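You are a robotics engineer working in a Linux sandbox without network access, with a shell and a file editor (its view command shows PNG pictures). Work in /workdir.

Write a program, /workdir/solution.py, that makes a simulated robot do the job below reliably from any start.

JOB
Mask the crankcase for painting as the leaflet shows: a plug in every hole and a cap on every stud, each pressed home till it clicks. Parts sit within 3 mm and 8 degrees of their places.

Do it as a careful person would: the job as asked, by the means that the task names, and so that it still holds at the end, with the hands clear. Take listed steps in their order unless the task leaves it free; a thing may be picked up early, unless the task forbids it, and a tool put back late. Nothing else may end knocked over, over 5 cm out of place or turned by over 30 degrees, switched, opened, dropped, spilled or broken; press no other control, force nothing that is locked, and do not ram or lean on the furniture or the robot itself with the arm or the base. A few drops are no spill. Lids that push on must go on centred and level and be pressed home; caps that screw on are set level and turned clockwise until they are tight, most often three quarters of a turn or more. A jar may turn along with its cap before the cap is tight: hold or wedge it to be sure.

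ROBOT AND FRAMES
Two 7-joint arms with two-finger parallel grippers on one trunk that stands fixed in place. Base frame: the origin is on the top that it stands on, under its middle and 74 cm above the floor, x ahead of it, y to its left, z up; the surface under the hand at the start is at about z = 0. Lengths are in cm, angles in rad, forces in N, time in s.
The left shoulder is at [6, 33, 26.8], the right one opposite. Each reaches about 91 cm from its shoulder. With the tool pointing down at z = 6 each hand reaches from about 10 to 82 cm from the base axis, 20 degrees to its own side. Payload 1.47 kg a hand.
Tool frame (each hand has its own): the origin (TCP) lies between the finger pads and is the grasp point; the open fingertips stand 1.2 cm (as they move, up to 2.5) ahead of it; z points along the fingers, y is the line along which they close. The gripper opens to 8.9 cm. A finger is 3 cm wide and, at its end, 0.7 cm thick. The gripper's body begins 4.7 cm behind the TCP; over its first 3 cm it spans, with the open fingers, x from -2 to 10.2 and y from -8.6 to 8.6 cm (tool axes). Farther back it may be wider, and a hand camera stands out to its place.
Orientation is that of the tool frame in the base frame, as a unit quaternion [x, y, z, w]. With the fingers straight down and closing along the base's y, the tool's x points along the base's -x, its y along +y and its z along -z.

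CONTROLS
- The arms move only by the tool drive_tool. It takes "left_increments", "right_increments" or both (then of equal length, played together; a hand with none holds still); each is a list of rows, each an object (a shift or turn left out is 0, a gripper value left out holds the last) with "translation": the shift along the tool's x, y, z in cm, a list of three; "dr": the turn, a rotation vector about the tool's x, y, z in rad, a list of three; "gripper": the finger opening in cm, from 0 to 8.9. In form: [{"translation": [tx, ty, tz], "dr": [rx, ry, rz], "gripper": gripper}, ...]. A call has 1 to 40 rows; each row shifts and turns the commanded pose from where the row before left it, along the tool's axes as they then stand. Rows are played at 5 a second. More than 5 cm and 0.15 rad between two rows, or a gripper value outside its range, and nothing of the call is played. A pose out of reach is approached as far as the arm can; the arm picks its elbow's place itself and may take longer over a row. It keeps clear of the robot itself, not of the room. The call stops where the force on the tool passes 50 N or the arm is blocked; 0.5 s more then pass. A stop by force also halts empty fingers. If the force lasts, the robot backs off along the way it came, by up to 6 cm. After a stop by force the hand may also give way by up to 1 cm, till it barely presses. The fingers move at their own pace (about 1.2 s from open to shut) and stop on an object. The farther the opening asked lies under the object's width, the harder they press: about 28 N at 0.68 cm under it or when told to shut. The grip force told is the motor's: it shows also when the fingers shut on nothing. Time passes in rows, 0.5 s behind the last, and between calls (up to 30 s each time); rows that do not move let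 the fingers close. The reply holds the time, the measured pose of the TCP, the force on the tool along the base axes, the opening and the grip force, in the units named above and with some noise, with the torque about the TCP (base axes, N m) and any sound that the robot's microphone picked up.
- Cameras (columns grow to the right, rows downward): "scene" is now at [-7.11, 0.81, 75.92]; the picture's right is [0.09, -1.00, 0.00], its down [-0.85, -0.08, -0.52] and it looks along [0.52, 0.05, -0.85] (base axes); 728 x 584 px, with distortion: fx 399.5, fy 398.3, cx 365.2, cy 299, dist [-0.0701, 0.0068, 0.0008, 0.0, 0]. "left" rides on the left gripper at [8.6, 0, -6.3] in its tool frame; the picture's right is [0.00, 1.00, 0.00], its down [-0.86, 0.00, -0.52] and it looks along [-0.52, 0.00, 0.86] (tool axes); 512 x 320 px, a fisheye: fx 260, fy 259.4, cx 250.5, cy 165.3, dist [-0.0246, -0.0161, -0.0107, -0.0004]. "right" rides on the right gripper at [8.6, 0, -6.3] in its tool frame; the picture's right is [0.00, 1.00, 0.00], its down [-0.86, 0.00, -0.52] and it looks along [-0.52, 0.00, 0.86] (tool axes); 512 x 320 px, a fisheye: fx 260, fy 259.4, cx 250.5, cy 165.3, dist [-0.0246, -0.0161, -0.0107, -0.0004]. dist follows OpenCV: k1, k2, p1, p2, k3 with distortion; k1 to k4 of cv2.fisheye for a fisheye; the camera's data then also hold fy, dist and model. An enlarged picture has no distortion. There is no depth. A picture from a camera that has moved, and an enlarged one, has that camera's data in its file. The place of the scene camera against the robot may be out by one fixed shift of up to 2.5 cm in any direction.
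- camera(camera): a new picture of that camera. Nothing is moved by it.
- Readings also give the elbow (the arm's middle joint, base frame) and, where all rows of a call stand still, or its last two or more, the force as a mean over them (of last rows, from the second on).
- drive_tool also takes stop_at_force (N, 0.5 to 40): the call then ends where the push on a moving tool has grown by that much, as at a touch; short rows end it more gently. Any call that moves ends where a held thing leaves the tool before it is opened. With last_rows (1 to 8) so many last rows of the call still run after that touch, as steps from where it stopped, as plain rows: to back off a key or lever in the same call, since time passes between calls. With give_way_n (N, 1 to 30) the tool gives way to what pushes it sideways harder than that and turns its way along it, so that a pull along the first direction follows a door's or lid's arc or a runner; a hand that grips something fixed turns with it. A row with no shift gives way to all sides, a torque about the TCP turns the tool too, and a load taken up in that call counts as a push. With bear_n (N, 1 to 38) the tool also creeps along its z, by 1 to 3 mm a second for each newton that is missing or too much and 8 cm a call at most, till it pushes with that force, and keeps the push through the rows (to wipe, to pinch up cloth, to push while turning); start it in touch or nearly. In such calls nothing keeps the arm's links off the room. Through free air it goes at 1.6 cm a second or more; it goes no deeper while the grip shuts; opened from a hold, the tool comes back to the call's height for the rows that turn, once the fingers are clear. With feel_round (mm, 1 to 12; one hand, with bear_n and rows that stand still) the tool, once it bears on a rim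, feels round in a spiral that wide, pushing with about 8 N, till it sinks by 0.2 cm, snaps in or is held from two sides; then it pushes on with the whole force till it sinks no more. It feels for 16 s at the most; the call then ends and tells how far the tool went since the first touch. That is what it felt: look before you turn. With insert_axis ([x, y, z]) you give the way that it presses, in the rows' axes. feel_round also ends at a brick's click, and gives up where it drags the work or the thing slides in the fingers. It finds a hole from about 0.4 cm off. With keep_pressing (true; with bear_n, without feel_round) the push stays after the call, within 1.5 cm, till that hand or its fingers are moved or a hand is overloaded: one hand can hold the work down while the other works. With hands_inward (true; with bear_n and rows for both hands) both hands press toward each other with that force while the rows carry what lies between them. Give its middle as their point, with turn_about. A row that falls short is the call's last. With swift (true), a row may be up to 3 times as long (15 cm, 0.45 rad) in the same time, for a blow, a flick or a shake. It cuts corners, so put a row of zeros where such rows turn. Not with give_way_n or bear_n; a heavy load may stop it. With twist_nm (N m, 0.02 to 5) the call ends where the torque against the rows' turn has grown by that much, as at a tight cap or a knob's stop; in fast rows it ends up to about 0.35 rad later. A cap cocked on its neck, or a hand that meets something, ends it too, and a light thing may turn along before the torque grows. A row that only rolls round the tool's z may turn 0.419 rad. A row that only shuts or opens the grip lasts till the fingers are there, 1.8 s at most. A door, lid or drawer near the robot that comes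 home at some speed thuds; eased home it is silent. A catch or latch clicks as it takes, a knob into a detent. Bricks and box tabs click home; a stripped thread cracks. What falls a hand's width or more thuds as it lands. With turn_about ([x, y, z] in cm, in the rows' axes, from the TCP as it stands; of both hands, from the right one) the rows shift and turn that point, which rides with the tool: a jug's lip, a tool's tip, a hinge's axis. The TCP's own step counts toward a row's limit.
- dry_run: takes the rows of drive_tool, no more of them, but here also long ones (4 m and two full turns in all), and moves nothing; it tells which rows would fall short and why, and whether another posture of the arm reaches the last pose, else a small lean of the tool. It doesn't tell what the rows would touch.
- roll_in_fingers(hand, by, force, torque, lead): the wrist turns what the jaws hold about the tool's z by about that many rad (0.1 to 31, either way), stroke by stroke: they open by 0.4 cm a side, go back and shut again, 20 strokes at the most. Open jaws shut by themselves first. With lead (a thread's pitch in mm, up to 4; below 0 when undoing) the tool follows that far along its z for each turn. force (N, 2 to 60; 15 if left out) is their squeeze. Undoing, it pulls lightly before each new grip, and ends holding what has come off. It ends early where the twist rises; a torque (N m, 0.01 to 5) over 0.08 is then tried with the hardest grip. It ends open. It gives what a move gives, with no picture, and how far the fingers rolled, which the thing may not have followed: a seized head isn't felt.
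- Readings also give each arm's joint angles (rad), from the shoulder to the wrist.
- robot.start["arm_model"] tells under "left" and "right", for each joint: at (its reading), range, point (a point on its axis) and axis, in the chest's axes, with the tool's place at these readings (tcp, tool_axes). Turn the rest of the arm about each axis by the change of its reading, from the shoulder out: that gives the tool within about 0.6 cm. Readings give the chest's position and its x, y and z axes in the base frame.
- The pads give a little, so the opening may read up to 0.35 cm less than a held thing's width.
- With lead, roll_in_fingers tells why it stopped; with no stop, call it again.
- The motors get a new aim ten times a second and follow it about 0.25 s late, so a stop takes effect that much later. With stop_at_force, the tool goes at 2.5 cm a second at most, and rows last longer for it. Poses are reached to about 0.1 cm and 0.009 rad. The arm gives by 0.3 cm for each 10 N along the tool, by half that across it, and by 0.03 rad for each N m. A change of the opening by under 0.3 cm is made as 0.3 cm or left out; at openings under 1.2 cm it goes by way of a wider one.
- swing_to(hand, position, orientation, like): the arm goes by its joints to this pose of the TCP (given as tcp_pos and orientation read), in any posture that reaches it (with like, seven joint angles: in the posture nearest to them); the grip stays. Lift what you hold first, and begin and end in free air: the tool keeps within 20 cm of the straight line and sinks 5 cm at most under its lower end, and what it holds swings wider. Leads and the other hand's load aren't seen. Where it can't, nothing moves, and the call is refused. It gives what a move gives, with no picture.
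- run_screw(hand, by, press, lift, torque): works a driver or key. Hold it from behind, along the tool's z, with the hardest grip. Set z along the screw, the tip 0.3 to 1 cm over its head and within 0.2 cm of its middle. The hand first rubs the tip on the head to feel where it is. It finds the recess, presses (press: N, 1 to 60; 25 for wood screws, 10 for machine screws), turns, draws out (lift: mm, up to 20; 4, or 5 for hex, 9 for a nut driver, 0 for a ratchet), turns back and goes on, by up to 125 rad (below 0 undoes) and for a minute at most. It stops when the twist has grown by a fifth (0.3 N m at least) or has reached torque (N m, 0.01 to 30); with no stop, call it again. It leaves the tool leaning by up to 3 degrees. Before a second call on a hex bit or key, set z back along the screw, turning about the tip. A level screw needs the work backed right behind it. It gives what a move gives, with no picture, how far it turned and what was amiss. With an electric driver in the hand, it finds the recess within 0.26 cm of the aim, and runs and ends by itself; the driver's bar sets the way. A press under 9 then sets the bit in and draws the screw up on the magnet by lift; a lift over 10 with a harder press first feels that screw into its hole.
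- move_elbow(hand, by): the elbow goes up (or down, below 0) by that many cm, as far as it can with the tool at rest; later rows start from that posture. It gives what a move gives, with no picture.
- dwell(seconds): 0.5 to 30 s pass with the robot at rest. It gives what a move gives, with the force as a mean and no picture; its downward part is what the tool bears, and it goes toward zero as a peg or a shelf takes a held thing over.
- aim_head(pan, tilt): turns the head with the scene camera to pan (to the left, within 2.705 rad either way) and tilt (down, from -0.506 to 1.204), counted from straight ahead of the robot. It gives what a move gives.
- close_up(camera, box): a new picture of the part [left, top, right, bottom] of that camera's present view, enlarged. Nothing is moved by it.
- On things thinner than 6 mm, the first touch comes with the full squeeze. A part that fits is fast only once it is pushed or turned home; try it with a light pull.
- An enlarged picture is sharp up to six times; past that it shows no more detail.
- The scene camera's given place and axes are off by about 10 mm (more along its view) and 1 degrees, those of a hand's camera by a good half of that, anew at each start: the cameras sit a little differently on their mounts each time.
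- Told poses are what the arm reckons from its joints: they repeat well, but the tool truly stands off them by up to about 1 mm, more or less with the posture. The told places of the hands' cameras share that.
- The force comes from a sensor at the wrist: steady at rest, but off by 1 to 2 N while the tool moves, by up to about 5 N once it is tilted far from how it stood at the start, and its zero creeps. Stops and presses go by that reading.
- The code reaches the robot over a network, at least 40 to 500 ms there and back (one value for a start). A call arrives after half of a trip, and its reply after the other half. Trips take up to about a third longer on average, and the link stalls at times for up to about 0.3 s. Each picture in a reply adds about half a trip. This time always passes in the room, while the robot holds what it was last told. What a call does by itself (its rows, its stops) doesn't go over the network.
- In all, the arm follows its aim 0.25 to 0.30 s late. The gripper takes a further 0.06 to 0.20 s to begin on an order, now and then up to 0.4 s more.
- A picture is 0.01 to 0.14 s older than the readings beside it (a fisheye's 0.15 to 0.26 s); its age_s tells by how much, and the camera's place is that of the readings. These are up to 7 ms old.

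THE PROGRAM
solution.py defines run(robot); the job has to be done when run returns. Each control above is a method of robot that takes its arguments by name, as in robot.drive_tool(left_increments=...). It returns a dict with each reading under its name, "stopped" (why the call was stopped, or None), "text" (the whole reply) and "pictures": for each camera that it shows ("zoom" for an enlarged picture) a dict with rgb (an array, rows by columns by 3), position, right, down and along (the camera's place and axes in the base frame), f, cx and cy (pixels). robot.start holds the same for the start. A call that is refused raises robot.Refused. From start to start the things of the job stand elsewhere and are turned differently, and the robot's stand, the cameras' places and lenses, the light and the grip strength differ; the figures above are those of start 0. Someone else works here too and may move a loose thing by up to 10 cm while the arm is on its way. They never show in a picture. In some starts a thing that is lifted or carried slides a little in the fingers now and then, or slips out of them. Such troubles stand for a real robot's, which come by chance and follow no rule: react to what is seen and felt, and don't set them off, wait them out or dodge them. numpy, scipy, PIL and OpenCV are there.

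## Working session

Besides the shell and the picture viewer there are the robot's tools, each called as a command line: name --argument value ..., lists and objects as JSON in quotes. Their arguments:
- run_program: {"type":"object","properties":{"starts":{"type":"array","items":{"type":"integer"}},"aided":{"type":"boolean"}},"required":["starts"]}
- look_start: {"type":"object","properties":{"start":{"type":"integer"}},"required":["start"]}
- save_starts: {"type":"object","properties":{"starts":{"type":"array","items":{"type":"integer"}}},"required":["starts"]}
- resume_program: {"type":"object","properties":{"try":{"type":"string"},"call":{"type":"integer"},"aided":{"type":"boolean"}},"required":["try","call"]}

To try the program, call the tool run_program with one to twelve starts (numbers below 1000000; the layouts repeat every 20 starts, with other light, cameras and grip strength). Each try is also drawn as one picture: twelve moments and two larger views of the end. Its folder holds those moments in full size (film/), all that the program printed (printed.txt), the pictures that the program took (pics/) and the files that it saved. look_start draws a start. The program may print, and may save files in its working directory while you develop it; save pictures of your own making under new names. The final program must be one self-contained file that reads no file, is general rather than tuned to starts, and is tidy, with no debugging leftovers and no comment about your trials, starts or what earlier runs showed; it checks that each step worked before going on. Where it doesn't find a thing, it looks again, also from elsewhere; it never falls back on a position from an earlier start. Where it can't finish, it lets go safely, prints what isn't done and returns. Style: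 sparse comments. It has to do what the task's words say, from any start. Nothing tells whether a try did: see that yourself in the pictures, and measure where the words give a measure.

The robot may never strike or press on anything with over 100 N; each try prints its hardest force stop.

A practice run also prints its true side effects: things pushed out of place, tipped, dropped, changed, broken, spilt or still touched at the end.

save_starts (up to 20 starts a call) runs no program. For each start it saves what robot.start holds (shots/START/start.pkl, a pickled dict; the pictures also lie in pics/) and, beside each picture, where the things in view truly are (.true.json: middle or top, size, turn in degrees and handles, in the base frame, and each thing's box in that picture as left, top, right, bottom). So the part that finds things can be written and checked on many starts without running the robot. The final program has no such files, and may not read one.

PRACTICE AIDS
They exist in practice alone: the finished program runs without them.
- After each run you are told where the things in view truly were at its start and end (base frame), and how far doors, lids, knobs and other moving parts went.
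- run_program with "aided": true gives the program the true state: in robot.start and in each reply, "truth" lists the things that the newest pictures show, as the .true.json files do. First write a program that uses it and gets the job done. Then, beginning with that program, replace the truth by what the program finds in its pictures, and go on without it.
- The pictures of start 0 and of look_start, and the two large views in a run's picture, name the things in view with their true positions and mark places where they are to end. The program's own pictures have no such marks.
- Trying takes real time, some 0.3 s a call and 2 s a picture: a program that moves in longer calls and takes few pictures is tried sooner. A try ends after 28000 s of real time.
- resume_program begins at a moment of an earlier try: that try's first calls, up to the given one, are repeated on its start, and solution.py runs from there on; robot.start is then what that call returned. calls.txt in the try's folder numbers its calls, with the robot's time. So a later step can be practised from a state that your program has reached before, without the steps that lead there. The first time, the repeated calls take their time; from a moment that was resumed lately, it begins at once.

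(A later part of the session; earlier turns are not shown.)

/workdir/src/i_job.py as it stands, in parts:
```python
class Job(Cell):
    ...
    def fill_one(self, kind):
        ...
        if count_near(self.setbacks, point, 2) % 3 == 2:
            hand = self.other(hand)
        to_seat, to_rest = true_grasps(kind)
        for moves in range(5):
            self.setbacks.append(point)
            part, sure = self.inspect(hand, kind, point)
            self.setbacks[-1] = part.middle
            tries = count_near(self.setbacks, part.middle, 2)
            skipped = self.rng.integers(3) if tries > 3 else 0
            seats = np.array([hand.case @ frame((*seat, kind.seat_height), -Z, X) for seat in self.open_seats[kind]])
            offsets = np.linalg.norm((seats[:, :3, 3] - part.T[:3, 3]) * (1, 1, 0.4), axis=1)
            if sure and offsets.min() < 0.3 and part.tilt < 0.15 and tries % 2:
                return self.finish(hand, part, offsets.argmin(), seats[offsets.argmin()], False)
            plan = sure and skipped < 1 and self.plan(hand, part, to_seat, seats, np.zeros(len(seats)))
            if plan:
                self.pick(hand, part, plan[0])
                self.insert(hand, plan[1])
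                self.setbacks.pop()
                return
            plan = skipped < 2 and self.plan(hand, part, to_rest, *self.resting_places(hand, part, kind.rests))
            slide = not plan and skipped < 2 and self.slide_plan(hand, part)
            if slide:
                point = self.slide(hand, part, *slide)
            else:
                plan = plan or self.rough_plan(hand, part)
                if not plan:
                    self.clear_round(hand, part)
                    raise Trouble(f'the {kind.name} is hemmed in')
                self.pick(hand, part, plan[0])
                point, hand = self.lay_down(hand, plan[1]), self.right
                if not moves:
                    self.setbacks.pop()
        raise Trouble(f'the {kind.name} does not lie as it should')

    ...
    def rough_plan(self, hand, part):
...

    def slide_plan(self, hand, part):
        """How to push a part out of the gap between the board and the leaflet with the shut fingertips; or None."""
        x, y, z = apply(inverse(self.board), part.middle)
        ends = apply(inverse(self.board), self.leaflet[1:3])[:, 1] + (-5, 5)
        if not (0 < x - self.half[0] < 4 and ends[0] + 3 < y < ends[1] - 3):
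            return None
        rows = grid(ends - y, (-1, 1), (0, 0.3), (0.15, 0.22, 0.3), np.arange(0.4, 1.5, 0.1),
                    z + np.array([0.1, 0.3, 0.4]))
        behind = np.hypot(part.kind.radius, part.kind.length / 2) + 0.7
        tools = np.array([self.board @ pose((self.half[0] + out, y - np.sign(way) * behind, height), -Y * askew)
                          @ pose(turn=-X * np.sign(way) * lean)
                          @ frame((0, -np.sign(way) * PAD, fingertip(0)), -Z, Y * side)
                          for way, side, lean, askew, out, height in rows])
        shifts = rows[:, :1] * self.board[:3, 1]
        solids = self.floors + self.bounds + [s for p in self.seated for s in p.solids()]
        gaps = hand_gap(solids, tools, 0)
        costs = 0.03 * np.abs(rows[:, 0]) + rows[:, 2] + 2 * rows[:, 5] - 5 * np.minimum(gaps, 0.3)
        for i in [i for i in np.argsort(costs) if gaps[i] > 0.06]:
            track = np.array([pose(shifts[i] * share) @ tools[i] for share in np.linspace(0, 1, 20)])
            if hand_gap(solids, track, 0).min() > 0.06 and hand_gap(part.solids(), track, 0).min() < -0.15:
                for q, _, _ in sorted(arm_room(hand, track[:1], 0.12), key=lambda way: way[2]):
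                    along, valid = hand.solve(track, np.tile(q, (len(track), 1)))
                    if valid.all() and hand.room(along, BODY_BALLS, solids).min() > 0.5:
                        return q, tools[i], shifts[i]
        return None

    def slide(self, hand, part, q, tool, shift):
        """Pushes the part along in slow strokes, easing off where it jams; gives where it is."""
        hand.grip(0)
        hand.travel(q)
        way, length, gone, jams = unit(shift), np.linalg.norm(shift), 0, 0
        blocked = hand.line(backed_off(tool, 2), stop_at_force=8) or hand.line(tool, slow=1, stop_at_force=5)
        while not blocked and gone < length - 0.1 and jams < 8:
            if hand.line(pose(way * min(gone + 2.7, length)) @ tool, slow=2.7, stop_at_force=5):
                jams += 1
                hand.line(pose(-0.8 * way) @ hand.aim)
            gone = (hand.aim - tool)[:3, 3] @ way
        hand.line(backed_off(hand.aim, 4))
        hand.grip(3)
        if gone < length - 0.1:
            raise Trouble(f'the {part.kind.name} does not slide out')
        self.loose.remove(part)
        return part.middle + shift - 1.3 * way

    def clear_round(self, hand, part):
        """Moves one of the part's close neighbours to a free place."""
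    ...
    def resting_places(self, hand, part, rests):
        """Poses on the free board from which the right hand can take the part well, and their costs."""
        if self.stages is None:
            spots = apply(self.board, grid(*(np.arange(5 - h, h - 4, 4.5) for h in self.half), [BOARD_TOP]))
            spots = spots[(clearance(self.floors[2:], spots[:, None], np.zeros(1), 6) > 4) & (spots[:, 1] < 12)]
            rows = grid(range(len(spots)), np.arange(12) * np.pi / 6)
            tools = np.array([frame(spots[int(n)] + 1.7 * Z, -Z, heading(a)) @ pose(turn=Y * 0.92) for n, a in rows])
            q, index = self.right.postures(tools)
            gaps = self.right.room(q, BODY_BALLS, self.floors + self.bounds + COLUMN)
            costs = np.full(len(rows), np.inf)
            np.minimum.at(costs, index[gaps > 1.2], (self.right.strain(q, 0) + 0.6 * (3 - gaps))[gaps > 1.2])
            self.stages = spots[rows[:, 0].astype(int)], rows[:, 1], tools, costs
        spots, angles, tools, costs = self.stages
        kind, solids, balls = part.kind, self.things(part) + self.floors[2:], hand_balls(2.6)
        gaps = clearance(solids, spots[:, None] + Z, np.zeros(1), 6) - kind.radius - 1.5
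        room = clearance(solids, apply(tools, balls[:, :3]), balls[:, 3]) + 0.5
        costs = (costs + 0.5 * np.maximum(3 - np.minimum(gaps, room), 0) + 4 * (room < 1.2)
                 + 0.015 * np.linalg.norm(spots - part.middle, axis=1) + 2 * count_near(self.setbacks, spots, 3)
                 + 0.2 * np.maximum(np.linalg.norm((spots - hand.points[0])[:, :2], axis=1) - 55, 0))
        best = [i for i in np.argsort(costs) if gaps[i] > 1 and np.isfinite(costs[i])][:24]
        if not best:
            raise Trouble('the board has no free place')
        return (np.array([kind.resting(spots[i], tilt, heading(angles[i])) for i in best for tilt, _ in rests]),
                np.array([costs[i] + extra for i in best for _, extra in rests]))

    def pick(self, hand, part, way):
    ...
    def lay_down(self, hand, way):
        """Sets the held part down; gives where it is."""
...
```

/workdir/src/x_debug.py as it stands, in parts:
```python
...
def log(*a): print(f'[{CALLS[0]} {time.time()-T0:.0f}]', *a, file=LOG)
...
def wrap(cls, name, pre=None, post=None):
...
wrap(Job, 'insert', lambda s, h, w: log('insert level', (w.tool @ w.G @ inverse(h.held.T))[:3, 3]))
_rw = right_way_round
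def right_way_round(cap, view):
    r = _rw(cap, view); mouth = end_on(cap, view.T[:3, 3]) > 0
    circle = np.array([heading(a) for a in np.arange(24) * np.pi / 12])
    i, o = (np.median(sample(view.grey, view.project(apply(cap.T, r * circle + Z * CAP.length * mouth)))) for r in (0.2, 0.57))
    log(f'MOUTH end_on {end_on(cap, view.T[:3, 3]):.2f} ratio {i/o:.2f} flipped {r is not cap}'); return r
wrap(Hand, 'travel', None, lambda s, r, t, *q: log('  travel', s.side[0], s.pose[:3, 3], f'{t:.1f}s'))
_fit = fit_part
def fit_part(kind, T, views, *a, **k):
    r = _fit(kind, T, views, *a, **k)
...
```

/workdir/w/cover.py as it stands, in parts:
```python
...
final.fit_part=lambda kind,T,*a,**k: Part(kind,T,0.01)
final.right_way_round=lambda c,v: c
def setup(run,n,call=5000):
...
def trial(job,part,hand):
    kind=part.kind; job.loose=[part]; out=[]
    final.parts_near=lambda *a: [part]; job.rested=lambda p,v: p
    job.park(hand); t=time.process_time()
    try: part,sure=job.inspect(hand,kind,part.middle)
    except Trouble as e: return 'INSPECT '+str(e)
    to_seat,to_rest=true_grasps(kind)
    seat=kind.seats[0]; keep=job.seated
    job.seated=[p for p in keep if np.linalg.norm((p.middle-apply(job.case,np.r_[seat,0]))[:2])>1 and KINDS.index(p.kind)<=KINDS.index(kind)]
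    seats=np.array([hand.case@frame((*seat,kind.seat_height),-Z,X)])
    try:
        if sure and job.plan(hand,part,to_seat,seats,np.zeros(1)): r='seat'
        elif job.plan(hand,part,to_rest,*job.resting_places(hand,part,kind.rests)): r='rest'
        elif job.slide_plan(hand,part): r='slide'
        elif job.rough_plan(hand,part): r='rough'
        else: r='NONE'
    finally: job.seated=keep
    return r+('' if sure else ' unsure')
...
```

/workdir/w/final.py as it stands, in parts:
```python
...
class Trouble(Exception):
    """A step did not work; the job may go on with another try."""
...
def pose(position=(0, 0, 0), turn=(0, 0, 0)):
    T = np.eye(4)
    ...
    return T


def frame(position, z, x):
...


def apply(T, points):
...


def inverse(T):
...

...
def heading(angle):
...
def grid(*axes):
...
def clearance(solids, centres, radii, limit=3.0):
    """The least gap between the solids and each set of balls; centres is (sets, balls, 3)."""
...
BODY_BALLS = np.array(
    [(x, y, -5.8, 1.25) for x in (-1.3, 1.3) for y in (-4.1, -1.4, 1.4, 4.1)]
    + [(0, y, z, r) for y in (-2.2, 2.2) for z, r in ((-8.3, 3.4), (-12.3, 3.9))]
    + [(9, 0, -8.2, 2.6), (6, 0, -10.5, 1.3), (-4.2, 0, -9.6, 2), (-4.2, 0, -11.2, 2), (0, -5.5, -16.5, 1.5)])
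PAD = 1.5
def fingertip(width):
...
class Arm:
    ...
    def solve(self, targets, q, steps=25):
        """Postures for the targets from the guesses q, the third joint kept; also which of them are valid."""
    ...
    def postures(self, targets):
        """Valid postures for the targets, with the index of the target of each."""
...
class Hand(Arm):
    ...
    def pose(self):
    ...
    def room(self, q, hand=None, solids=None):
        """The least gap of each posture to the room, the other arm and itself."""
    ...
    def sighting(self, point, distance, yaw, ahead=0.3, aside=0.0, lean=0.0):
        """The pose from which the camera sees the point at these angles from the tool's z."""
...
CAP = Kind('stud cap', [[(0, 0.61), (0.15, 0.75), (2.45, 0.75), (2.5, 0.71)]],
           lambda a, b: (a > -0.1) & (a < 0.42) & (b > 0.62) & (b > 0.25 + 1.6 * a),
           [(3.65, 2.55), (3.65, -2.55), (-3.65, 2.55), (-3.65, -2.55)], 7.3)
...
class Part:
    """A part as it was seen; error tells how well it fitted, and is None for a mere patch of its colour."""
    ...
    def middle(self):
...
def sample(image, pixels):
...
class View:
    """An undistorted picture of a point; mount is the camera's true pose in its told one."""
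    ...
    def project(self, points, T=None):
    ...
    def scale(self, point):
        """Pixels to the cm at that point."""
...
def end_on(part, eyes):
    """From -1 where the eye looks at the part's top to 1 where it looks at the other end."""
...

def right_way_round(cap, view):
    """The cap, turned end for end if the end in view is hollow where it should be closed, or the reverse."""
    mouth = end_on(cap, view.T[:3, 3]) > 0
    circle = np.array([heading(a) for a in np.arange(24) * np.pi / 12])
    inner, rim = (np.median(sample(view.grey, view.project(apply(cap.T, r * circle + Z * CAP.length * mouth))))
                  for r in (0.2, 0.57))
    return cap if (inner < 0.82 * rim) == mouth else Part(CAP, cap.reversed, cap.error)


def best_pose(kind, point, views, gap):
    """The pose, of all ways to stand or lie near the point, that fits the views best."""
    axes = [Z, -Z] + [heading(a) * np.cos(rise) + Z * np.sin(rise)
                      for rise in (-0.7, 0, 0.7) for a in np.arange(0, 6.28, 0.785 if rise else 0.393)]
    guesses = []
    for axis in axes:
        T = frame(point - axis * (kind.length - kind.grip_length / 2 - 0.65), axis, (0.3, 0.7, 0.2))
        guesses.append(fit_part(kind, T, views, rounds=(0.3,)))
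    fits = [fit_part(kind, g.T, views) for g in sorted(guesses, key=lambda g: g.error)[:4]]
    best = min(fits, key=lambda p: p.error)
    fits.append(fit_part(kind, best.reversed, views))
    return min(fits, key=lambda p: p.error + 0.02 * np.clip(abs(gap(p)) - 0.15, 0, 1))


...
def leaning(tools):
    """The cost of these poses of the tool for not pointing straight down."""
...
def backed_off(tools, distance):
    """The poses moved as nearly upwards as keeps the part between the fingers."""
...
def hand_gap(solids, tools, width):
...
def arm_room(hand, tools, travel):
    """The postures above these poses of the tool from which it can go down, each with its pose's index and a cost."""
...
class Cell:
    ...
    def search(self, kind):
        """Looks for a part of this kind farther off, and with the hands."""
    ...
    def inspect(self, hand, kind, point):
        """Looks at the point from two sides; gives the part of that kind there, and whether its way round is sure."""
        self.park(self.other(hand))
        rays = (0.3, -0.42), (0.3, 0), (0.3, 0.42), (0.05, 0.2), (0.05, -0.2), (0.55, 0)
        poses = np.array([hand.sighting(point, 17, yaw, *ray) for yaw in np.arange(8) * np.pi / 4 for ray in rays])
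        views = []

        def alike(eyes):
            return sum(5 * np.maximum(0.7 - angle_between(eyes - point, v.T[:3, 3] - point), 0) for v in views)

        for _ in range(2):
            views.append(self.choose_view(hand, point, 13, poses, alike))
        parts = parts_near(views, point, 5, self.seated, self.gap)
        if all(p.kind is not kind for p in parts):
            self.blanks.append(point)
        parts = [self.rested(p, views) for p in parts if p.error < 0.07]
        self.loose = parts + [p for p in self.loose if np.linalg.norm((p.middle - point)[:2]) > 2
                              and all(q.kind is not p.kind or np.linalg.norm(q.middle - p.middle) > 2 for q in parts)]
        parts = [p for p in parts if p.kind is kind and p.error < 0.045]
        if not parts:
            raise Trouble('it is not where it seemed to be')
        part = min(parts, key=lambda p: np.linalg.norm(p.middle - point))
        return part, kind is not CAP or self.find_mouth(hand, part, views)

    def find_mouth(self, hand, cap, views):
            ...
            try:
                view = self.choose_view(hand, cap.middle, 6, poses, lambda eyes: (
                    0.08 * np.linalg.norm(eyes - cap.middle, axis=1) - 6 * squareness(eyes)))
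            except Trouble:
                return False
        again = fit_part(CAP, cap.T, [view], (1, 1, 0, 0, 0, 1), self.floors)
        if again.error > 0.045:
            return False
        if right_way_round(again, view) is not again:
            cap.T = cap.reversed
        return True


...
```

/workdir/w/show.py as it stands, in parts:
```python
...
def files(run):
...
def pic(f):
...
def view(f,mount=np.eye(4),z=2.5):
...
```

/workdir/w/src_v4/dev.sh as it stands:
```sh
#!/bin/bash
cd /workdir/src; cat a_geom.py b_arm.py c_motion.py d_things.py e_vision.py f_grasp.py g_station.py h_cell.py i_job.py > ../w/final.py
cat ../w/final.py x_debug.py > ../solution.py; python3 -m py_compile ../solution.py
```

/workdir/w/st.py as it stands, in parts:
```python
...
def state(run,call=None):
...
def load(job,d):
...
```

View /workdir/w/m.png

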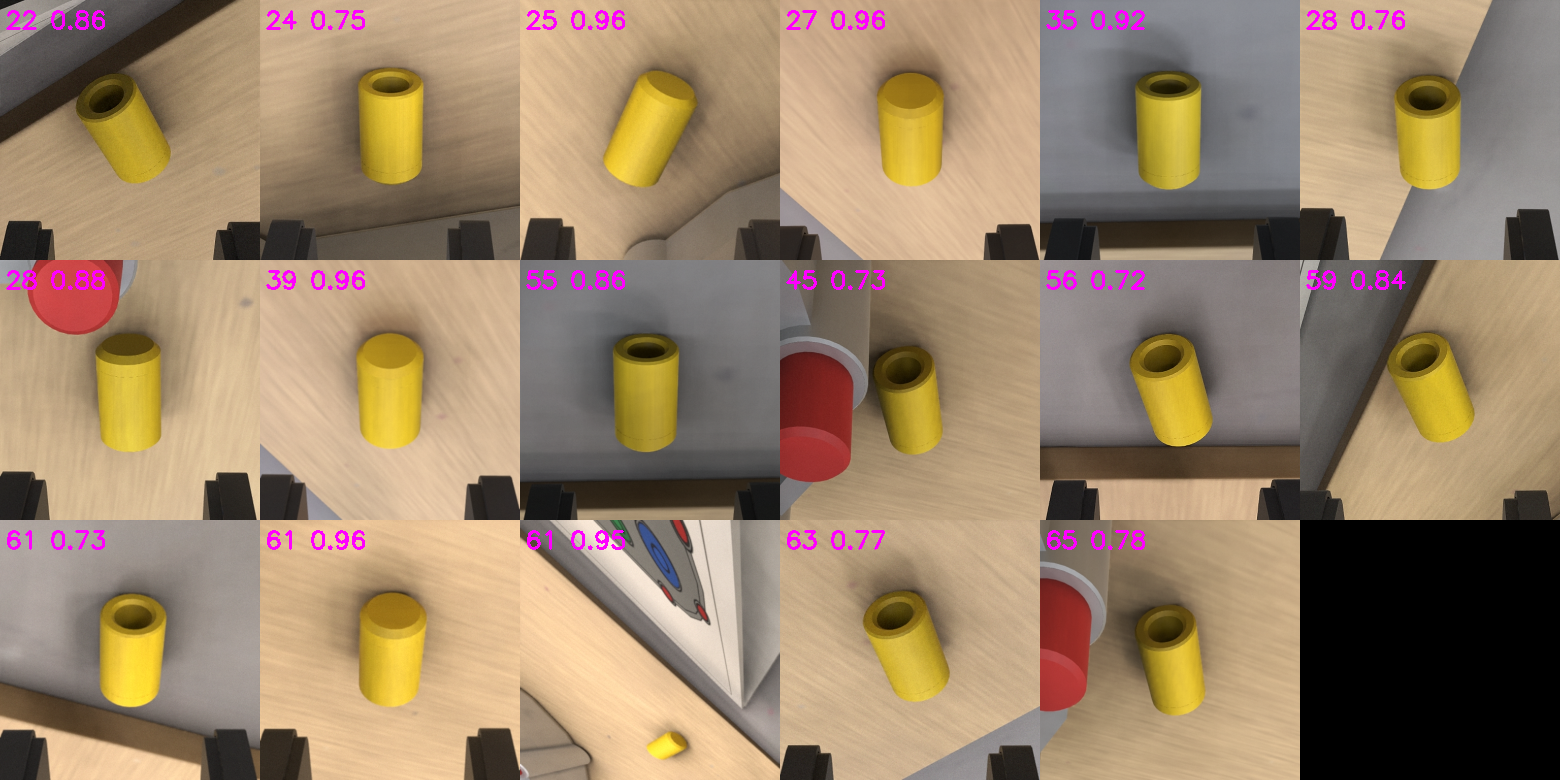

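```bash
cd /workdir/w; cat > t41.py <<'EOF'
from st import *
import re
D=[]
for f in sorted(glob.glob('../runs/02[146]*/log.txt')+glob.glob('../runs/017*/log.txt')):
    run=f.split('/')[2]; L=open(f).read().split('\n'); F=files(run)
    for i,l in enumerate(L):
        m=re.match(r'\[(\d+) \d+\] MOUTH end_on (\S+) ratio (\S+)',l)
        s=m and re.search(r'single fit stud cap \[(.*?)\] tilt (\d+) az (\S+)',L[i-1]); h=m and re.search(r'inspect (right|left)',L[i+1])
        if not (s and h): continue
        mid=np.array(s[1].split(),float); t,a=np.radians([float(s[2]),float(s[3])])
        T=frame(mid,heading(a)*np.sin(t)-Z*np.cos(t),(0.3,0.7,0.2))@pose(-CAP.middle); mount=state(run,int(m[1]))['hands'][h[1]=='left'][0]
        for c in [k for k in F if k<=int(m[1])][::-1][:2]:
            v=View(pic(F[c]),mount,mid)
            if abs(end_on(Part(CAP,T),v.T[:3,3])-float(m[2]))<0.03: break
        else: print('skip',run,l); continue
        r=float(m[3]); label=r<0.8 or (run,r) in (('021_start22',.86),('021_start35',.92),('024_start55',.86),('026_start59',.84))
        D.append((run,c,F[c],mount,T,r,label))
pickle.dump(D,open('mouth.pkl','wb')); print(len(D))
EOF
python3 t41.py; cat > t42.py <<'EOF'
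from st import *
D=pickle.load(open('mouth.pkl','rb')); rng=np.random.default_rng(0)
def stats(cap,view):
    mouth=end_on(cap,view.T[:3,3])>0
    out=[]
    for R in (0.45,0.5,0.55):
        disc=grid(*[np.arange(-0.55,0.56,0.05)]*2,[CAP.length*mouth]); disc=disc[np.hypot(disc[:,0],disc[:,1])<R]
        shades=sample(view.grey,view.project(apply(cap.T,disc+np.arange(-0.2,0.21,0.04)[:,None,None]*Z)))
        lo,hi=np.percentile(shades,(5,95),axis=1); out.append((lo/hi).max())
    return out
R=[]
for run,c,f,mount,T,r,label in D:
    v=View(pic(f),mount,apply(T,CAP.middle))
    R.append((label,r,*stats(Part(CAP,T),v),*stats(Part(CAP,pose(rng.normal(0,.04,3))@T),v),abs(end_on(Part(CAP,T),v.T[:3,3])),v.scale(T[:3,3])))
R=np.array(R,float)
for k in range(1,8): print(k,'open',np.sort(R[R[:,0]==1,k])[-6:],'closed',np.sort(R[R[:,0]==0,k])[:6])
for i in np.argsort(np.where(R[:,0]==0,R[:,2],9))[:4]: print(D[i][:2],R[i])
for i in np.argsort(np.where(R[:,0]==1,-R[:,2],9))[:4]: print(D[i][:2],R[i])
EOF
python3 t42.py
```

```text
279
1 open [0.77 0.78 0.84 0.86 0.86 0.92] closed [0.8  0.88 0.95 0.96 0.96 0.96]
2 open [0.49 0.49 0.5  0.52 0.54 0.55] closed [0.5  0.85 0.85 0.86 0.86 0.86]
3 open [0.45 0.46 0.47 0.47 0.53 0.54] closed [0.49 0.82 0.82 0.83 0.84 0.84]
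4 open [0.43 0.43 0.44 0.45 0.5  0.52] closed [0.46 0.76 0.8  0.8  0.81 0.83]
5 open [0.48 0.48 0.49 0.5  0.54 0.59] closed [0.47 0.85 0.85 0.86 0.86 0.87]
6 open [0.45 0.46 0.46 0.48 0.54 0.57] closed [0.46 0.83 0.83 0.83 0.84 0.84]
7 open [0.43 0.43 0.44 0.46 0.52 0.54] closed [0.43 0.72 0.75 0.79 0.8  0.8 ]
('017_start11', 762) [ 0.    0.8   0.5   0.49  0.46  0.47  0.46  0.43  0.62 86.83]
('024_start34', 948) [ 0.    1.    0.85  0.83  0.81  0.85  0.83  0.8   0.64 86.76]
('026_start58', 867) [ 0.    0.99  0.85  0.84  0.83  0.86  0.84  0.83  0.73 78.03]
('021_start23', 874) [ 0.    1.    0.86  0.85  0.84  0.86  0.85  0.84  0.73 78.2 ]
('021_start24', 842) [ 1.    0.75  0.55  0.53  0.5   0.59  0.57  0.54  0.53 79.01]
('021_start35', 722) [ 1.    0.92  0.54  0.54  0.52  0.54  0.54  0.52  0.51 86.36]
('024_start55', 928) [ 1.    0.86  0.52  0.46  0.4   0.47  0.43  0.36  0.54 86.45]
('024_start28', 907) [ 1.    0.66  0.5   0.44  0.43  0.48  0.43  0.4   0.69 78.55]
```

```bash
cd /workdir/src; cat > ../w/ed3.py <<'EOF'
def sub(f, a, b):
    s = open(f).read()
    assert s.count(a) == 1, (f, a, s.count(a))
    open(f, 'w').write(s.replace(a, b))
def between(f, a, b, new):
    s = open(f).read(); i, j = s.index(a), s.index(b); assert i < j
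    open(f, 'w').write(s[:i] + new + s[j:])

between('e_vision.py', 'def right_way_round', 'def best_pose', '''def right_way_round(cap, view):
    """Whether the end in view is the one that the cap's pose says; the closed end is evenly shaded, the mouth isn't."""
    mouth = end_on(cap, view.T[:3, 3]) > 0
    disc = grid(*[np.arange(-0.45, 0.46, 0.05)] * 2, [CAP.length * mouth])
    discs = disc[np.hypot(disc[:, 0], disc[:, 1]) < 0.45] + np.arange(-0.2, 0.21, 0.04)[:, None, None] * Z
    dark, light = np.percentile(sample(view.grey, view.project(apply(cap.T, discs))), (5, 95), axis=1)
    return (dark < 0.7 * light).all() == mouth


''')
sub('h_cell.py', "if right_way_round(again, view) is not again:", "if not right_way_round(again, view):")
sub('h_cell.py', """        poses = np.array([hand.sighting(point, 17, yaw, *ray) for yaw in np.arange(8) * np.pi / 4 for ray in rays])
        views = []
""", """        yaws, views = np.arange(8) * np.pi / 4, []
        poses = np.array([hand.sighting(point, 17, yaw, *ray) for yaw in yaws for ray in rays])
        q, index = hand.postures(poses)
        if not len(q) or len(set(index[hand.room(q) > 1.5])) < 10:
            leaning_poses = [hand.sighting(point, 21, yaw, *ray, lean) for yaw in yaws for ray in rays[:3]
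                             for lean in (-0.45, 0.45)]
            poses = np.vstack([poses, leaning_poses])
""")

between('i_job.py', '    def slide_plan', '    def slide(self', '''    def slide_plan(self, hand, part):
        """How to push a part out of the gap between the board and the leaflet; or None."""
        x, y, z = apply(inverse(self.board), part.middle)
        ends = apply(inverse(self.board), self.leaflet[1:3])[:, 1] + (-5, 5)
        if not (0 < x - self.half[0] < 4 and ends[0] + 3 < y < ends[1] - 3):
            return None
        rows = grid(ends - y, (-1, 1), (0, 0.3), (0.15, 0.22, 0.3), np.arange(0.4, 1.5, 0.1),
                    z + np.array([0.1, 0.3, 0.4]))
        behind = np.hypot(part.kind.radius, part.kind.length / 2) + 0.7
        tools = np.array([self.board @ pose((self.half[0] + out, y - np.sign(way) * behind, height), -Y * askew)
                          @ pose(turn=-X * np.sign(way) * lean)
                          @ frame((0, -np.sign(way) * PAD, fingertip(0)), -Z, Y * side)
                          for way, side, lean, askew, out, height in rows])
        return self.stroke(hand, part, self.floors + self.bounds + [s for p in self.seated for s in p.solids()], tools,
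                           rows[:, :1] * self.board[:3, 1], 0.03 * np.abs(rows[:, 0]) + rows[:, 2] + 2 * rows[:, 5])

    def nudge_plan(self, hand, part):
        """How to push a hemmed-in part a short way, to where it has more room; or None."""
        skin, solids = apply(part.T, part.kind.surface), self.solids(part)
        foot = np.r_[part.middle[:2], skin[:, 2].min()]
        turns = np.array([pose(turn=X * roll) @ pose(turn=Y * lean) @ frame((0, 0, 0), -Z, heading(yaw))
                          for roll, lean, yaw in grid((0, 0.3, -0.3, 0.55, -0.55), (0, 0.35, -0.35),
                                                      np.arange(4) * np.pi / 2)])
        corners = apply(turns, grid((-PAD, PAD), (-0.7, 0.7), [fingertip(0)]))
        turns[:, :3, 3] = Z * (0.2 - corners[..., 2].min(1, keepdims=True)) - corners.mean(1) * (1, 1, 0)
        starts = np.array([pose(place) for place in grid((-2, -2.6, -3.3), (0, 0.7, -0.7, 1.3, -1.3), [0])])
        around = np.array([r * heading(a) + Z * z for r, z in ((2.5, 0.7), (6, 7)) for a in np.arange(12) * np.pi / 6])
        tools, shifts, costs = [], [], []
        for angle, length in grid(np.arange(16) * np.pi / 8, (1.5, 3.5)):
            way = heading(angle)
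            if clearance(solids, skin + np.linspace(0, length, 8)[:, None, None] * way, 0 * skin[:, 0]).min() > -0.35:
                crowding = (clearance(solids, (foot + length * way + around)[:, None], np.zeros(1)) < 0.3).sum()
                tools += list((pose(foot, Z * angle) @ starts[:, None] @ turns).reshape(-1, 4, 4))
                shifts += [way * (length + 0.8)] * (len(tools) - len(shifts))
                costs += [0.4 * crowding - 0.3 * length] * (len(tools) - len(costs))
        tools = np.reshape(tools, (-1, 4, 4))
        costs = costs + leaning(tools) + self.rng.uniform(0, 0.5, len(tools))
        return self.stroke(hand, part, solids, tools, np.array(shifts), costs)

    @staticmethod
    def stroke(hand, part, solids, tools, shifts, costs):
        """The best of these strokes of the shut fingertips that meets the part and nothing else; or None."""
        gaps = np.minimum(hand_gap(solids, tools, 0), hand_gap(part.solids(), tools, 0))
        gaps = np.minimum(gaps, hand_gap(solids + part.solids(), backed_off(tools, 1), 0))
        for i in [i for i in np.argsort(costs - 5 * np.minimum(gaps, 0.3)) if gaps[i] > 0.06][:400]:
            track = np.array([pose(shifts[i] * share) @ tools[i] for share in np.linspace(0, 1, 20)])
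            if hand_gap(part.solids(), track, 0).min() < -0.2 and hand_gap(solids, track, 0).min() > 0.06:
                for q, _, _ in sorted(arm_room(hand, track[:1], 0.12), key=lambda way: way[2]):
                    along, valid = hand.solve(track, np.tile(q, (len(track), 1)))
                    if valid.all() and hand.room(along, BODY_BALLS, solids).min() > 0.5:
                        return q, tools[i], shifts[i]
        return None

''')
between('i_job.py', '            slide = not plan and skipped < 2', "        raise Trouble(f'the {kind.name} does not lie", '''            stroke = not plan and skipped < 2 and self.slide_plan(hand, part)
            if not (plan or stroke) and skipped < 3:
                plan = self.rough_plan(hand, part)
            if plan:
                self.pick(hand, part, plan[0])
                point, hand = self.lay_down(hand, plan[1]), self.right
                if not moves:
                    self.setbacks.pop()
                continue
            stroke = stroke or self.nudge_plan(hand, part)
            if not stroke:
                self.clear_round(hand, part)
                raise Trouble(f'the {kind.name} is hemmed in')
            point = self.slide(hand, part, *stroke)
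''')
sub('i_job.py', "skipped = self.rng.integers(3) if tries > 3 else 0", "skipped = self.rng.integers(4) if tries > 3 else 0")
sub('i_job.py', """            spots = spots[(clearance(self.floors[2:], spots[:, None], np.zeros(1), 6) > 4) & (spots[:, 1] < 12)]
""", """            spots = spots[(clearance(self.floors[2:], spots[:, None], np.zeros(1), 6) > 4) & (spots[:, 1] < 12)
                          & (np.linalg.norm((spots - self.right.points[0])[:, :2], axis=1) > 21)]
""")
between('x_debug.py', '_rw = right_way_round', "wrap(Hand, 'travel'", '''_rw = right_way_round
def right_way_round(cap, view):
    r = _rw(cap, view); mouth = end_on(cap, view.T[:3, 3]) > 0
    disc = grid(*[np.arange(-0.45, 0.46, 0.05)] * 2, [CAP.length * mouth])
    discs = disc[np.hypot(disc[:, 0], disc[:, 1]) < 0.45] + np.arange(-0.2, 0.21, 0.04)[:, None, None] * Z
    dark, light = np.percentile(sample(view.grey, view.project(apply(cap.T, discs))), (5, 95), axis=1)
    log(f'MOUTH end_on {end_on(cap, view.T[:3, 3]):.2f} even {(dark/light).max():.2f} flipped {not r}'); return r
wrap(Job, 'nudge_plan', None, lambda s, r, t, *a: log('nudge plan', f'{t:.1f}s', r and (r[1][:3, 3], r[1][:3, 2], r[1][:3, 0], r[2])))
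''')
EOF
python3 ../w/ed3.py; ./dev.sh; awk 'length>120 {print FILENAME": "FNR": "length}' ../w/final.py; cd ../w
sed -i "s/final.right_way_round=lambda c,v: c/final.right_way_round=lambda c,v: True/; s/        else: r='NONE'/        elif job.nudge_plan(hand,part): r='nudge'\n        else: r='NONE'/" cover.py
export OMP_NUM_THREADS=1 OPENBLAS_NUM_THREADS=1; time timeout 570 python3 cover3.py 0 40
```

```text
('edge', 'rest') 44
('edge', 'rest unsure') 1
('edge', 'rough') 5
('edge', 'seat') 10
('edge', 'slide') 2
('gap', 'rest') 13
('gap', 'rough') 1
('gap', 'seat') 10
('gap', 'slide') 25
('gap', 'slide unsure') 2
('real', 'NONE / NONE') 1
('side', 'nudge') 25
('side', 'rest') 17
('side', 'rest unsure') 1
('side', 'rough') 39
('side', 'rough unsure') 1
('side', 'seat') 25
('side', 'slide') 16
('side', 'slide unsure') 2
real small plug 026_start60 [55.95 23.93  0.7 ] 90 33 [3.37 1.08] ['NONE', 'NONE']
edge stud cap 026_start60 [ 54.16 -21.14   0.75] 90 26 [1.59 1.7 ] ['rest unsure']
side stud cap 026_start60 [ 53.83 -20.24   0.75] 90 20 [1.26 0.79] ['rest unsure']
gap stud cap 024_start33 [54.03 13.96  0.75] 90 26 [1.46 1.11] ['slide unsure']
side stud cap 024_start28 [54.39 11.17  0.75] 90 -19 [1.82 2.04] ['rough unsure']
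side stud cap 024_start28 [54.69 10.43  0.75] 90 6 [2.11 1.3 ] ['slide unsure']
side stud cap 021_start25 [49.46 20.51  0.75] 90 150 [1.84 1.28] ['slide unsure']
gap stud cap 021_start29 [49.01 -8.39  0.75] 90 -44 [  1.38 -19.08] ['slide unsure']
real	3m39.989s
user	6m37.395s
sys	0m32.244s
```

```bash
cd /workdir; ls; ls src w | head -150; wc -l src/*.py
```

```text
__pycache__
pics
runs
shots
solution.py
src
start0
w
src:
a_geom.py
b_arm.py
c_motion.py
d_things.py
dev.sh
e_vision.py
f_grasp.py
g_station.py
h_cell.py
i_job.py
mk.sh
x1.py
x2.py
x3.py
x_base.py
x_debug.py

w:
ba.py
ba0.pkl
ba1.pkl
ba2.pkl
ba2.py
cam.py
carve.pkl
carve.py
col.py
cover.py
cover2.py
cover3.py
cover3_0.pkl
cover_0.pkl
dev.py
ed1.py
ed2.py
ed3.py
fin.py
final.py
final_before_wrap.py
fits.pkl
grid0.png
grid1.png
grip.py
hook_rare.py
kin.py
m.png
m1.png
m2.png
mock.py
mont.py
mouth.pkl
ovl.py
room.pkl
room.py
s9cam.pkl
show.py
src_v1
src_v2
src_v3
src_v4
st.py
sum.sh
t1.py
t2.py
t20.py
t21.py
t22.py
t23.py
t24.py
t25.py
t26.py
t27.py
t28.py
t29.py
t3.py
t30.py
t31.py
t32.py
t33.py
t34.py
t35.py
t36.py
t37.py
t4.py
t40.py
t41.py
t42.py
t5.py
t6.py
t7.py
t8.py
wrap.py
  107 src/a_geom.py
  104 src/b_arm.py
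  186 src/c_motion.py
   97 src/d_things.py
  297 src/e_vision.py
  168 src/f_grasp.py
   44 src/g_station.py
  296 src/h_cell.py
  341 src/i_job.py
   21 src/x1.py
   10 src/x2.py
   38 src/x3.py
   26 src/x_base.py
  115 src/x_debug.py
 1850 total
```

```bash
cd /workdir/src; cat f_grasp.py
```

```text
def leaning(tools):
    """The cost of these poses of the tool for not pointing straight down."""
    tilt, askew = np.arccos(np.clip(-tools[:, 2, 2], -1, 1)), np.abs(tools[:, 2, 1])
    return np.where((tilt < 1.07) & (askew < 0.65), 0.8 * tilt ** 2 + 2.5 * askew, np.inf)


class Grasps:
    """Ways to hold a kind of part: its poses G in the tool frame, the widths held, the costs of poor holds and
    those of putting it down. Slack is how much farther the fingers may shut."""

    def __init__(self, G, width, cost, later, slack):
        keep = np.isfinite(cost + later)
        self.G, self.width, self.cost, self.later, self.slack = G[keep], width[keep], cost[keep], later[keep], slack


@cache
def true_grasps(kind):
    """The holds in which the part keeps its pose: those to seat it, and those to set it down."""
    angles = np.radians(np.r_[-180:-60:15, -60:60:7.5, 60:180:15])
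    rows = []
    for number, piece in enumerate(kind.pieces if kind is not SMALL else kind.pieces[:1]):
        (low, _), (high, radius) = piece.min(0), piece.max(0)
        tip = fingertip(2 * radius)
        axis = np.linspace(low + 0.1, high, 30)[:, None] * Z
        spots = (0.35, 0.75, 1.25)[:2 + (kind in (SMALL, CAP))] if number == 0 else [(low + high) / 2]
        holds = [pose((x, 0, tip - depth), Y * angle) @ pose(-Z * at)
                 for angle, x, depth, at in grid(angles, (-1.2, -0.9, -0.5, 0, 0.5, 0.9, 1.2),
                                                 (0.25, 0.4, 0.55, 0.8), spots)]
        # A lying part is taken with a corner of the pads, which reaches below its axis.
        holds += [pose((-PAD, 0, tip), Y * angle) @ pose((depth, 0, -at))
                  for angle, depth, at in grid(np.radians([30, 37.5, 45, 52.5]), radius - np.array([0.16, 0.28]),
                                               np.arange(0.25, high - 0.5, 0.15)) if number == 0]
        for G in holds:
            line = apply(G, axis)
            inside = np.minimum(PAD - np.abs(line[:, 0]), tip - line[:, 2])
            contact = (inside > 0.05).mean() * (high - low - 0.1)
            cost = (1.5 * max(1.2 - contact, 0) + 4 * max(0.5 - inside.max(), 0) + 0.1 * abs(line[15, 0])
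                    + 2 * (number > 0))
            rows.append((G, 2 * radius, cost, number == 0 and G[2, 2] > 0.6))
    for turn, x, depth in grid((-np.pi / 2, np.pi / 2), (-1.2, -0.7, 0, 0.7, 1.2), (0.3, 0.5)):
        G = pose((x, 0, fingertip(kind.length) - depth), X * turn) @ pose(-kind.middle)
        rows.append((G, kind.length, 2.5 + 0.3 * abs(x) - depth, False))
    G, width, cost, seats = (np.array(column) for column in zip(*rows))

    # The fingers must miss the part's wider pieces, and the boss or the board that it is brought to.
    gap, boss, rest = np.zeros(len(G)), np.zeros(len(G)), np.full(len(G), np.inf)
    under = kind.seat_height - BOSS_TOP
    for w in np.unique(width):
        same, hand = width == w, hand_balls(w + 0.1, True)
        points = apply(inverse(G[same]), hand[:, :3])
        wider = [s for s, p in zip(kind.solids(np.eye(4)), kind.pieces) if p[:, 1].max() > w / 2 + 0.01]
        gap[same] = clearance(wider if w != kind.length else [], points, hand[:, 3])
        boss[same] = clearance([cylinder(np.eye(4), 1, under, 9), cylinder(np.eye(4), 50, under + 1.5, 9)],
                               points, hand[:, 3])
        for tilt, extra in kind.rests:
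            for roll in np.arange(4) * np.pi / 2:
                T = kind.resting(np.zeros(3), tilt, X) @ pose(turn=Z * roll)
                free = (apply(T, points)[..., 2] - hand[:, 3]).min(1) > 0.1
                rest[same] = np.minimum(rest[same], np.where(free, extra + leaning(T @ inverse(G[same])), np.inf))
    cost = np.where(gap > 0.05, cost + 3 * np.maximum(0.25 - gap, 0), np.inf)
    return Grasps(G, width, cost, np.where(seats & (boss > 0.12), 0, np.inf), 0.5), Grasps(G, width, cost, rest, 0.75)


@cache
def rough_grasps(kind):
    """Holds for tight places, which pinch the part at any slant; it may turn in them."""
    profile = np.vstack([(0, 0), *kind.pieces, (kind.length, 0)])
    profile = np.vstack([np.linspace(a, b, int(np.linalg.norm(b - a) / 0.1) + 2)[1:]
                         for a, b in zip(profile, profile[1:])])
    skin = np.array([r * heading(a) + Z * z for z, r in profile for a in np.arange(32) * np.pi / 16])
    offsets = grid(np.arange(-1.8, 1.9, 0.3), np.arange(-0.3, 0.8, 0.15))
    rows = []
    for skew, angle in np.radians(grid(range(-90, 91, 15), range(0, 360, 15))):
        G = pose(turn=Y * angle) @ pose(turn=X * skew) @ pose(-kind.middle)
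        x, y, z = apply(G, skin).T
        width = np.ceil(np.ptp(y) * 5 - 0.01) / 5
        inside = np.minimum(PAD - np.abs(x + offsets[:, :1]), offsets[:, 1:] - z)
        outer, inner = (np.where(inside > m, y, -9).max(1) - np.where(inside > m, y, 9).min(1) for m in (0, 0.2))
        for (aside, depth), span, slope in zip(offsets, inner, outer - inner):
            if span > 1 and slope < 0.22 and (abs(skew) < 1.5 or angle == 0):
                cost = (6 * slope + 0.5 * (width - span) + abs(np.sin(2 * skew))
                        + 3 * max(0.4 - min(PAD - abs(aside), depth), 0))
                rows.append((pose((aside, -(y.min() + y.max()) / 2, fingertip(width) - depth)) @ G, width, cost, 0))
    return Grasps(*(np.array(column) for column in zip(*rows)), slack=9)


class Option:
    """A way for a hand to be at a part: the grasp, the tool's pose there and the posture above it."""

    def __init__(self, cost, grasp, G, width, opening, place, tool, q):
        self.cost, self.grasp, self.G, self.width, self.opening = cost, grasp, G, width, opening
        self.place, self.tool, self.q, self.least = place, tool, q, width


def backed_off(tools, distance):
    """The poses moved as nearly upwards as keeps the part between the fingers."""
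    y = tools[..., :3, 1]
    moved = tools.copy()
    moved[..., :3, 3] += distance * unit(Z - y * y[..., 2:])
    return moved


def hand_gap(solids, tools, width):
    hand = hand_balls(width, True)
    return clearance(solids, apply(tools, hand[:, :3]), hand[:, 3], 0.6)


def finger_room(solids, tools, width):
    """For each pose of the tool the opening to come with, and a cost for tightness; infinite where it won't go."""
    free = np.arange(len(tools))
    for way in (0, 0.6, 1.5):
        free = free[hand_gap(solids, backed_off(tools[free], way), width + 0.5 * (way > 0)) > 0.09]
    extras = np.array([1.2, 0.8, 0.5])
    spare = np.array([np.minimum(hand_gap(solids, raised(tools[free], 0.35), width + extra) - 0.35,
                                 4 * (hand_gap(solids, tools[free], width + extra) - 0.08)) for extra in extras])
    losses = np.full((len(extras), len(tools)), np.inf)
    losses[:, free] = np.where(spare > -0.28, 6 * np.maximum(-spare, 0) + np.array([[0], [0.3], [0.9]]), np.inf)
    return width + extras[losses.argmin(0)], losses.min(0)


def arm_room(hand, tools, travel):
    """The postures above these poses of the tool from which it can go down, each with its pose's index and a cost."""
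    q, index = hand.postures(raised(backed_off(tools, 2), 2.5))
    if not len(q):
        return []
    low, valid = hand.solve(tools[index], q)
    gaps, change = np.minimum(hand.room(q, hand_balls(3)), hand.room(low, BODY_BALLS) + 0.5), np.abs(low - q).max(1)
    costs = (hand.strain(q, travel) + hand.strain(low, travel)) / 2 + 0.6 * np.maximum(2.5 - gaps, 0) + change
    return [(q[i], index[i], costs[i]) for i in np.flatnonzero(valid & (gaps > 1.1) & (change < 0.7))]


def options(hand, G, widths, costs, places, place_costs, solids, travel=0.12, count=36):
    """Ways, the best first, to have a part at one of the places in one of the grasps G."""
    rolls = np.array([pose(turn=Z * a) for a in np.arange(24) * np.pi / 12])
    place, roll, grasp = grid(range(len(places)), range(len(rolls)), range(len(G))).T
    tools = (places[:, None, None] @ rolls[:, None] @ inverse(G)).reshape(-1, 4, 4)
    cost, width = costs[grasp] + place_costs[place] + leaning(tools), widths[grasp]
    for w in np.unique(widths):
        same = np.flatnonzero(np.isfinite(cost) & (width == w))
        corners = grid((-1.55, 1.55), (-w / 2 - 0.7, w / 2 + 0.7), [fingertip(w)])
        cost[same[clearance(solids, apply(tools[same], corners), np.zeros(4), 0.2) < 0.09]] = np.inf
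    live = np.argsort(cost)[:np.isfinite(cost).sum()]

    # Poses at one place that are turned alike form a group; the arm is tried on the best of each.
    group, opening = np.zeros(len(tools), int), np.zeros(len(tools))
    group[live] = np.unique(np.c_[place[live], (tools[live, :3, 1:3] * 20).round().reshape(-1, 6)], axis=0,
                            return_inverse=True)[1].ravel()
    waiting, found = [], []
    for chunks_left in range(40)[::-1]:
        chunk, live = live[:400], live[400:]
        for w in np.unique(width[chunk]):
            same = chunk[width[chunk] == w]
            opening[same], loss = finger_room(solids, tools[same], w)
            cost[same] += loss
        waiting += [i for i in chunk if np.isfinite(cost[i])]
        best = sorted({group[i]: i for i in sorted(waiting, key=lambda i: -cost[i])}.values(), key=lambda i: cost[i])
        while best and (len(best) >= count or not len(live) or not chunks_left):
            batch, best = best[:count], best[count:]
            for q, index, extra in arm_room(hand, tools[batch], travel):
                i = batch[index]
                found.append(Option(cost[i] + extra, grasp[i], G[grasp[i]], width[i], opening[i], place[i],
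                                    tools[i], q))
            live, waiting = live[~np.isin(group[live], group[batch])], best
            if len(found) > 8:
                return sorted(found, key=lambda o: o.cost)
    return sorted(found, key=lambda o: o.cost)
```

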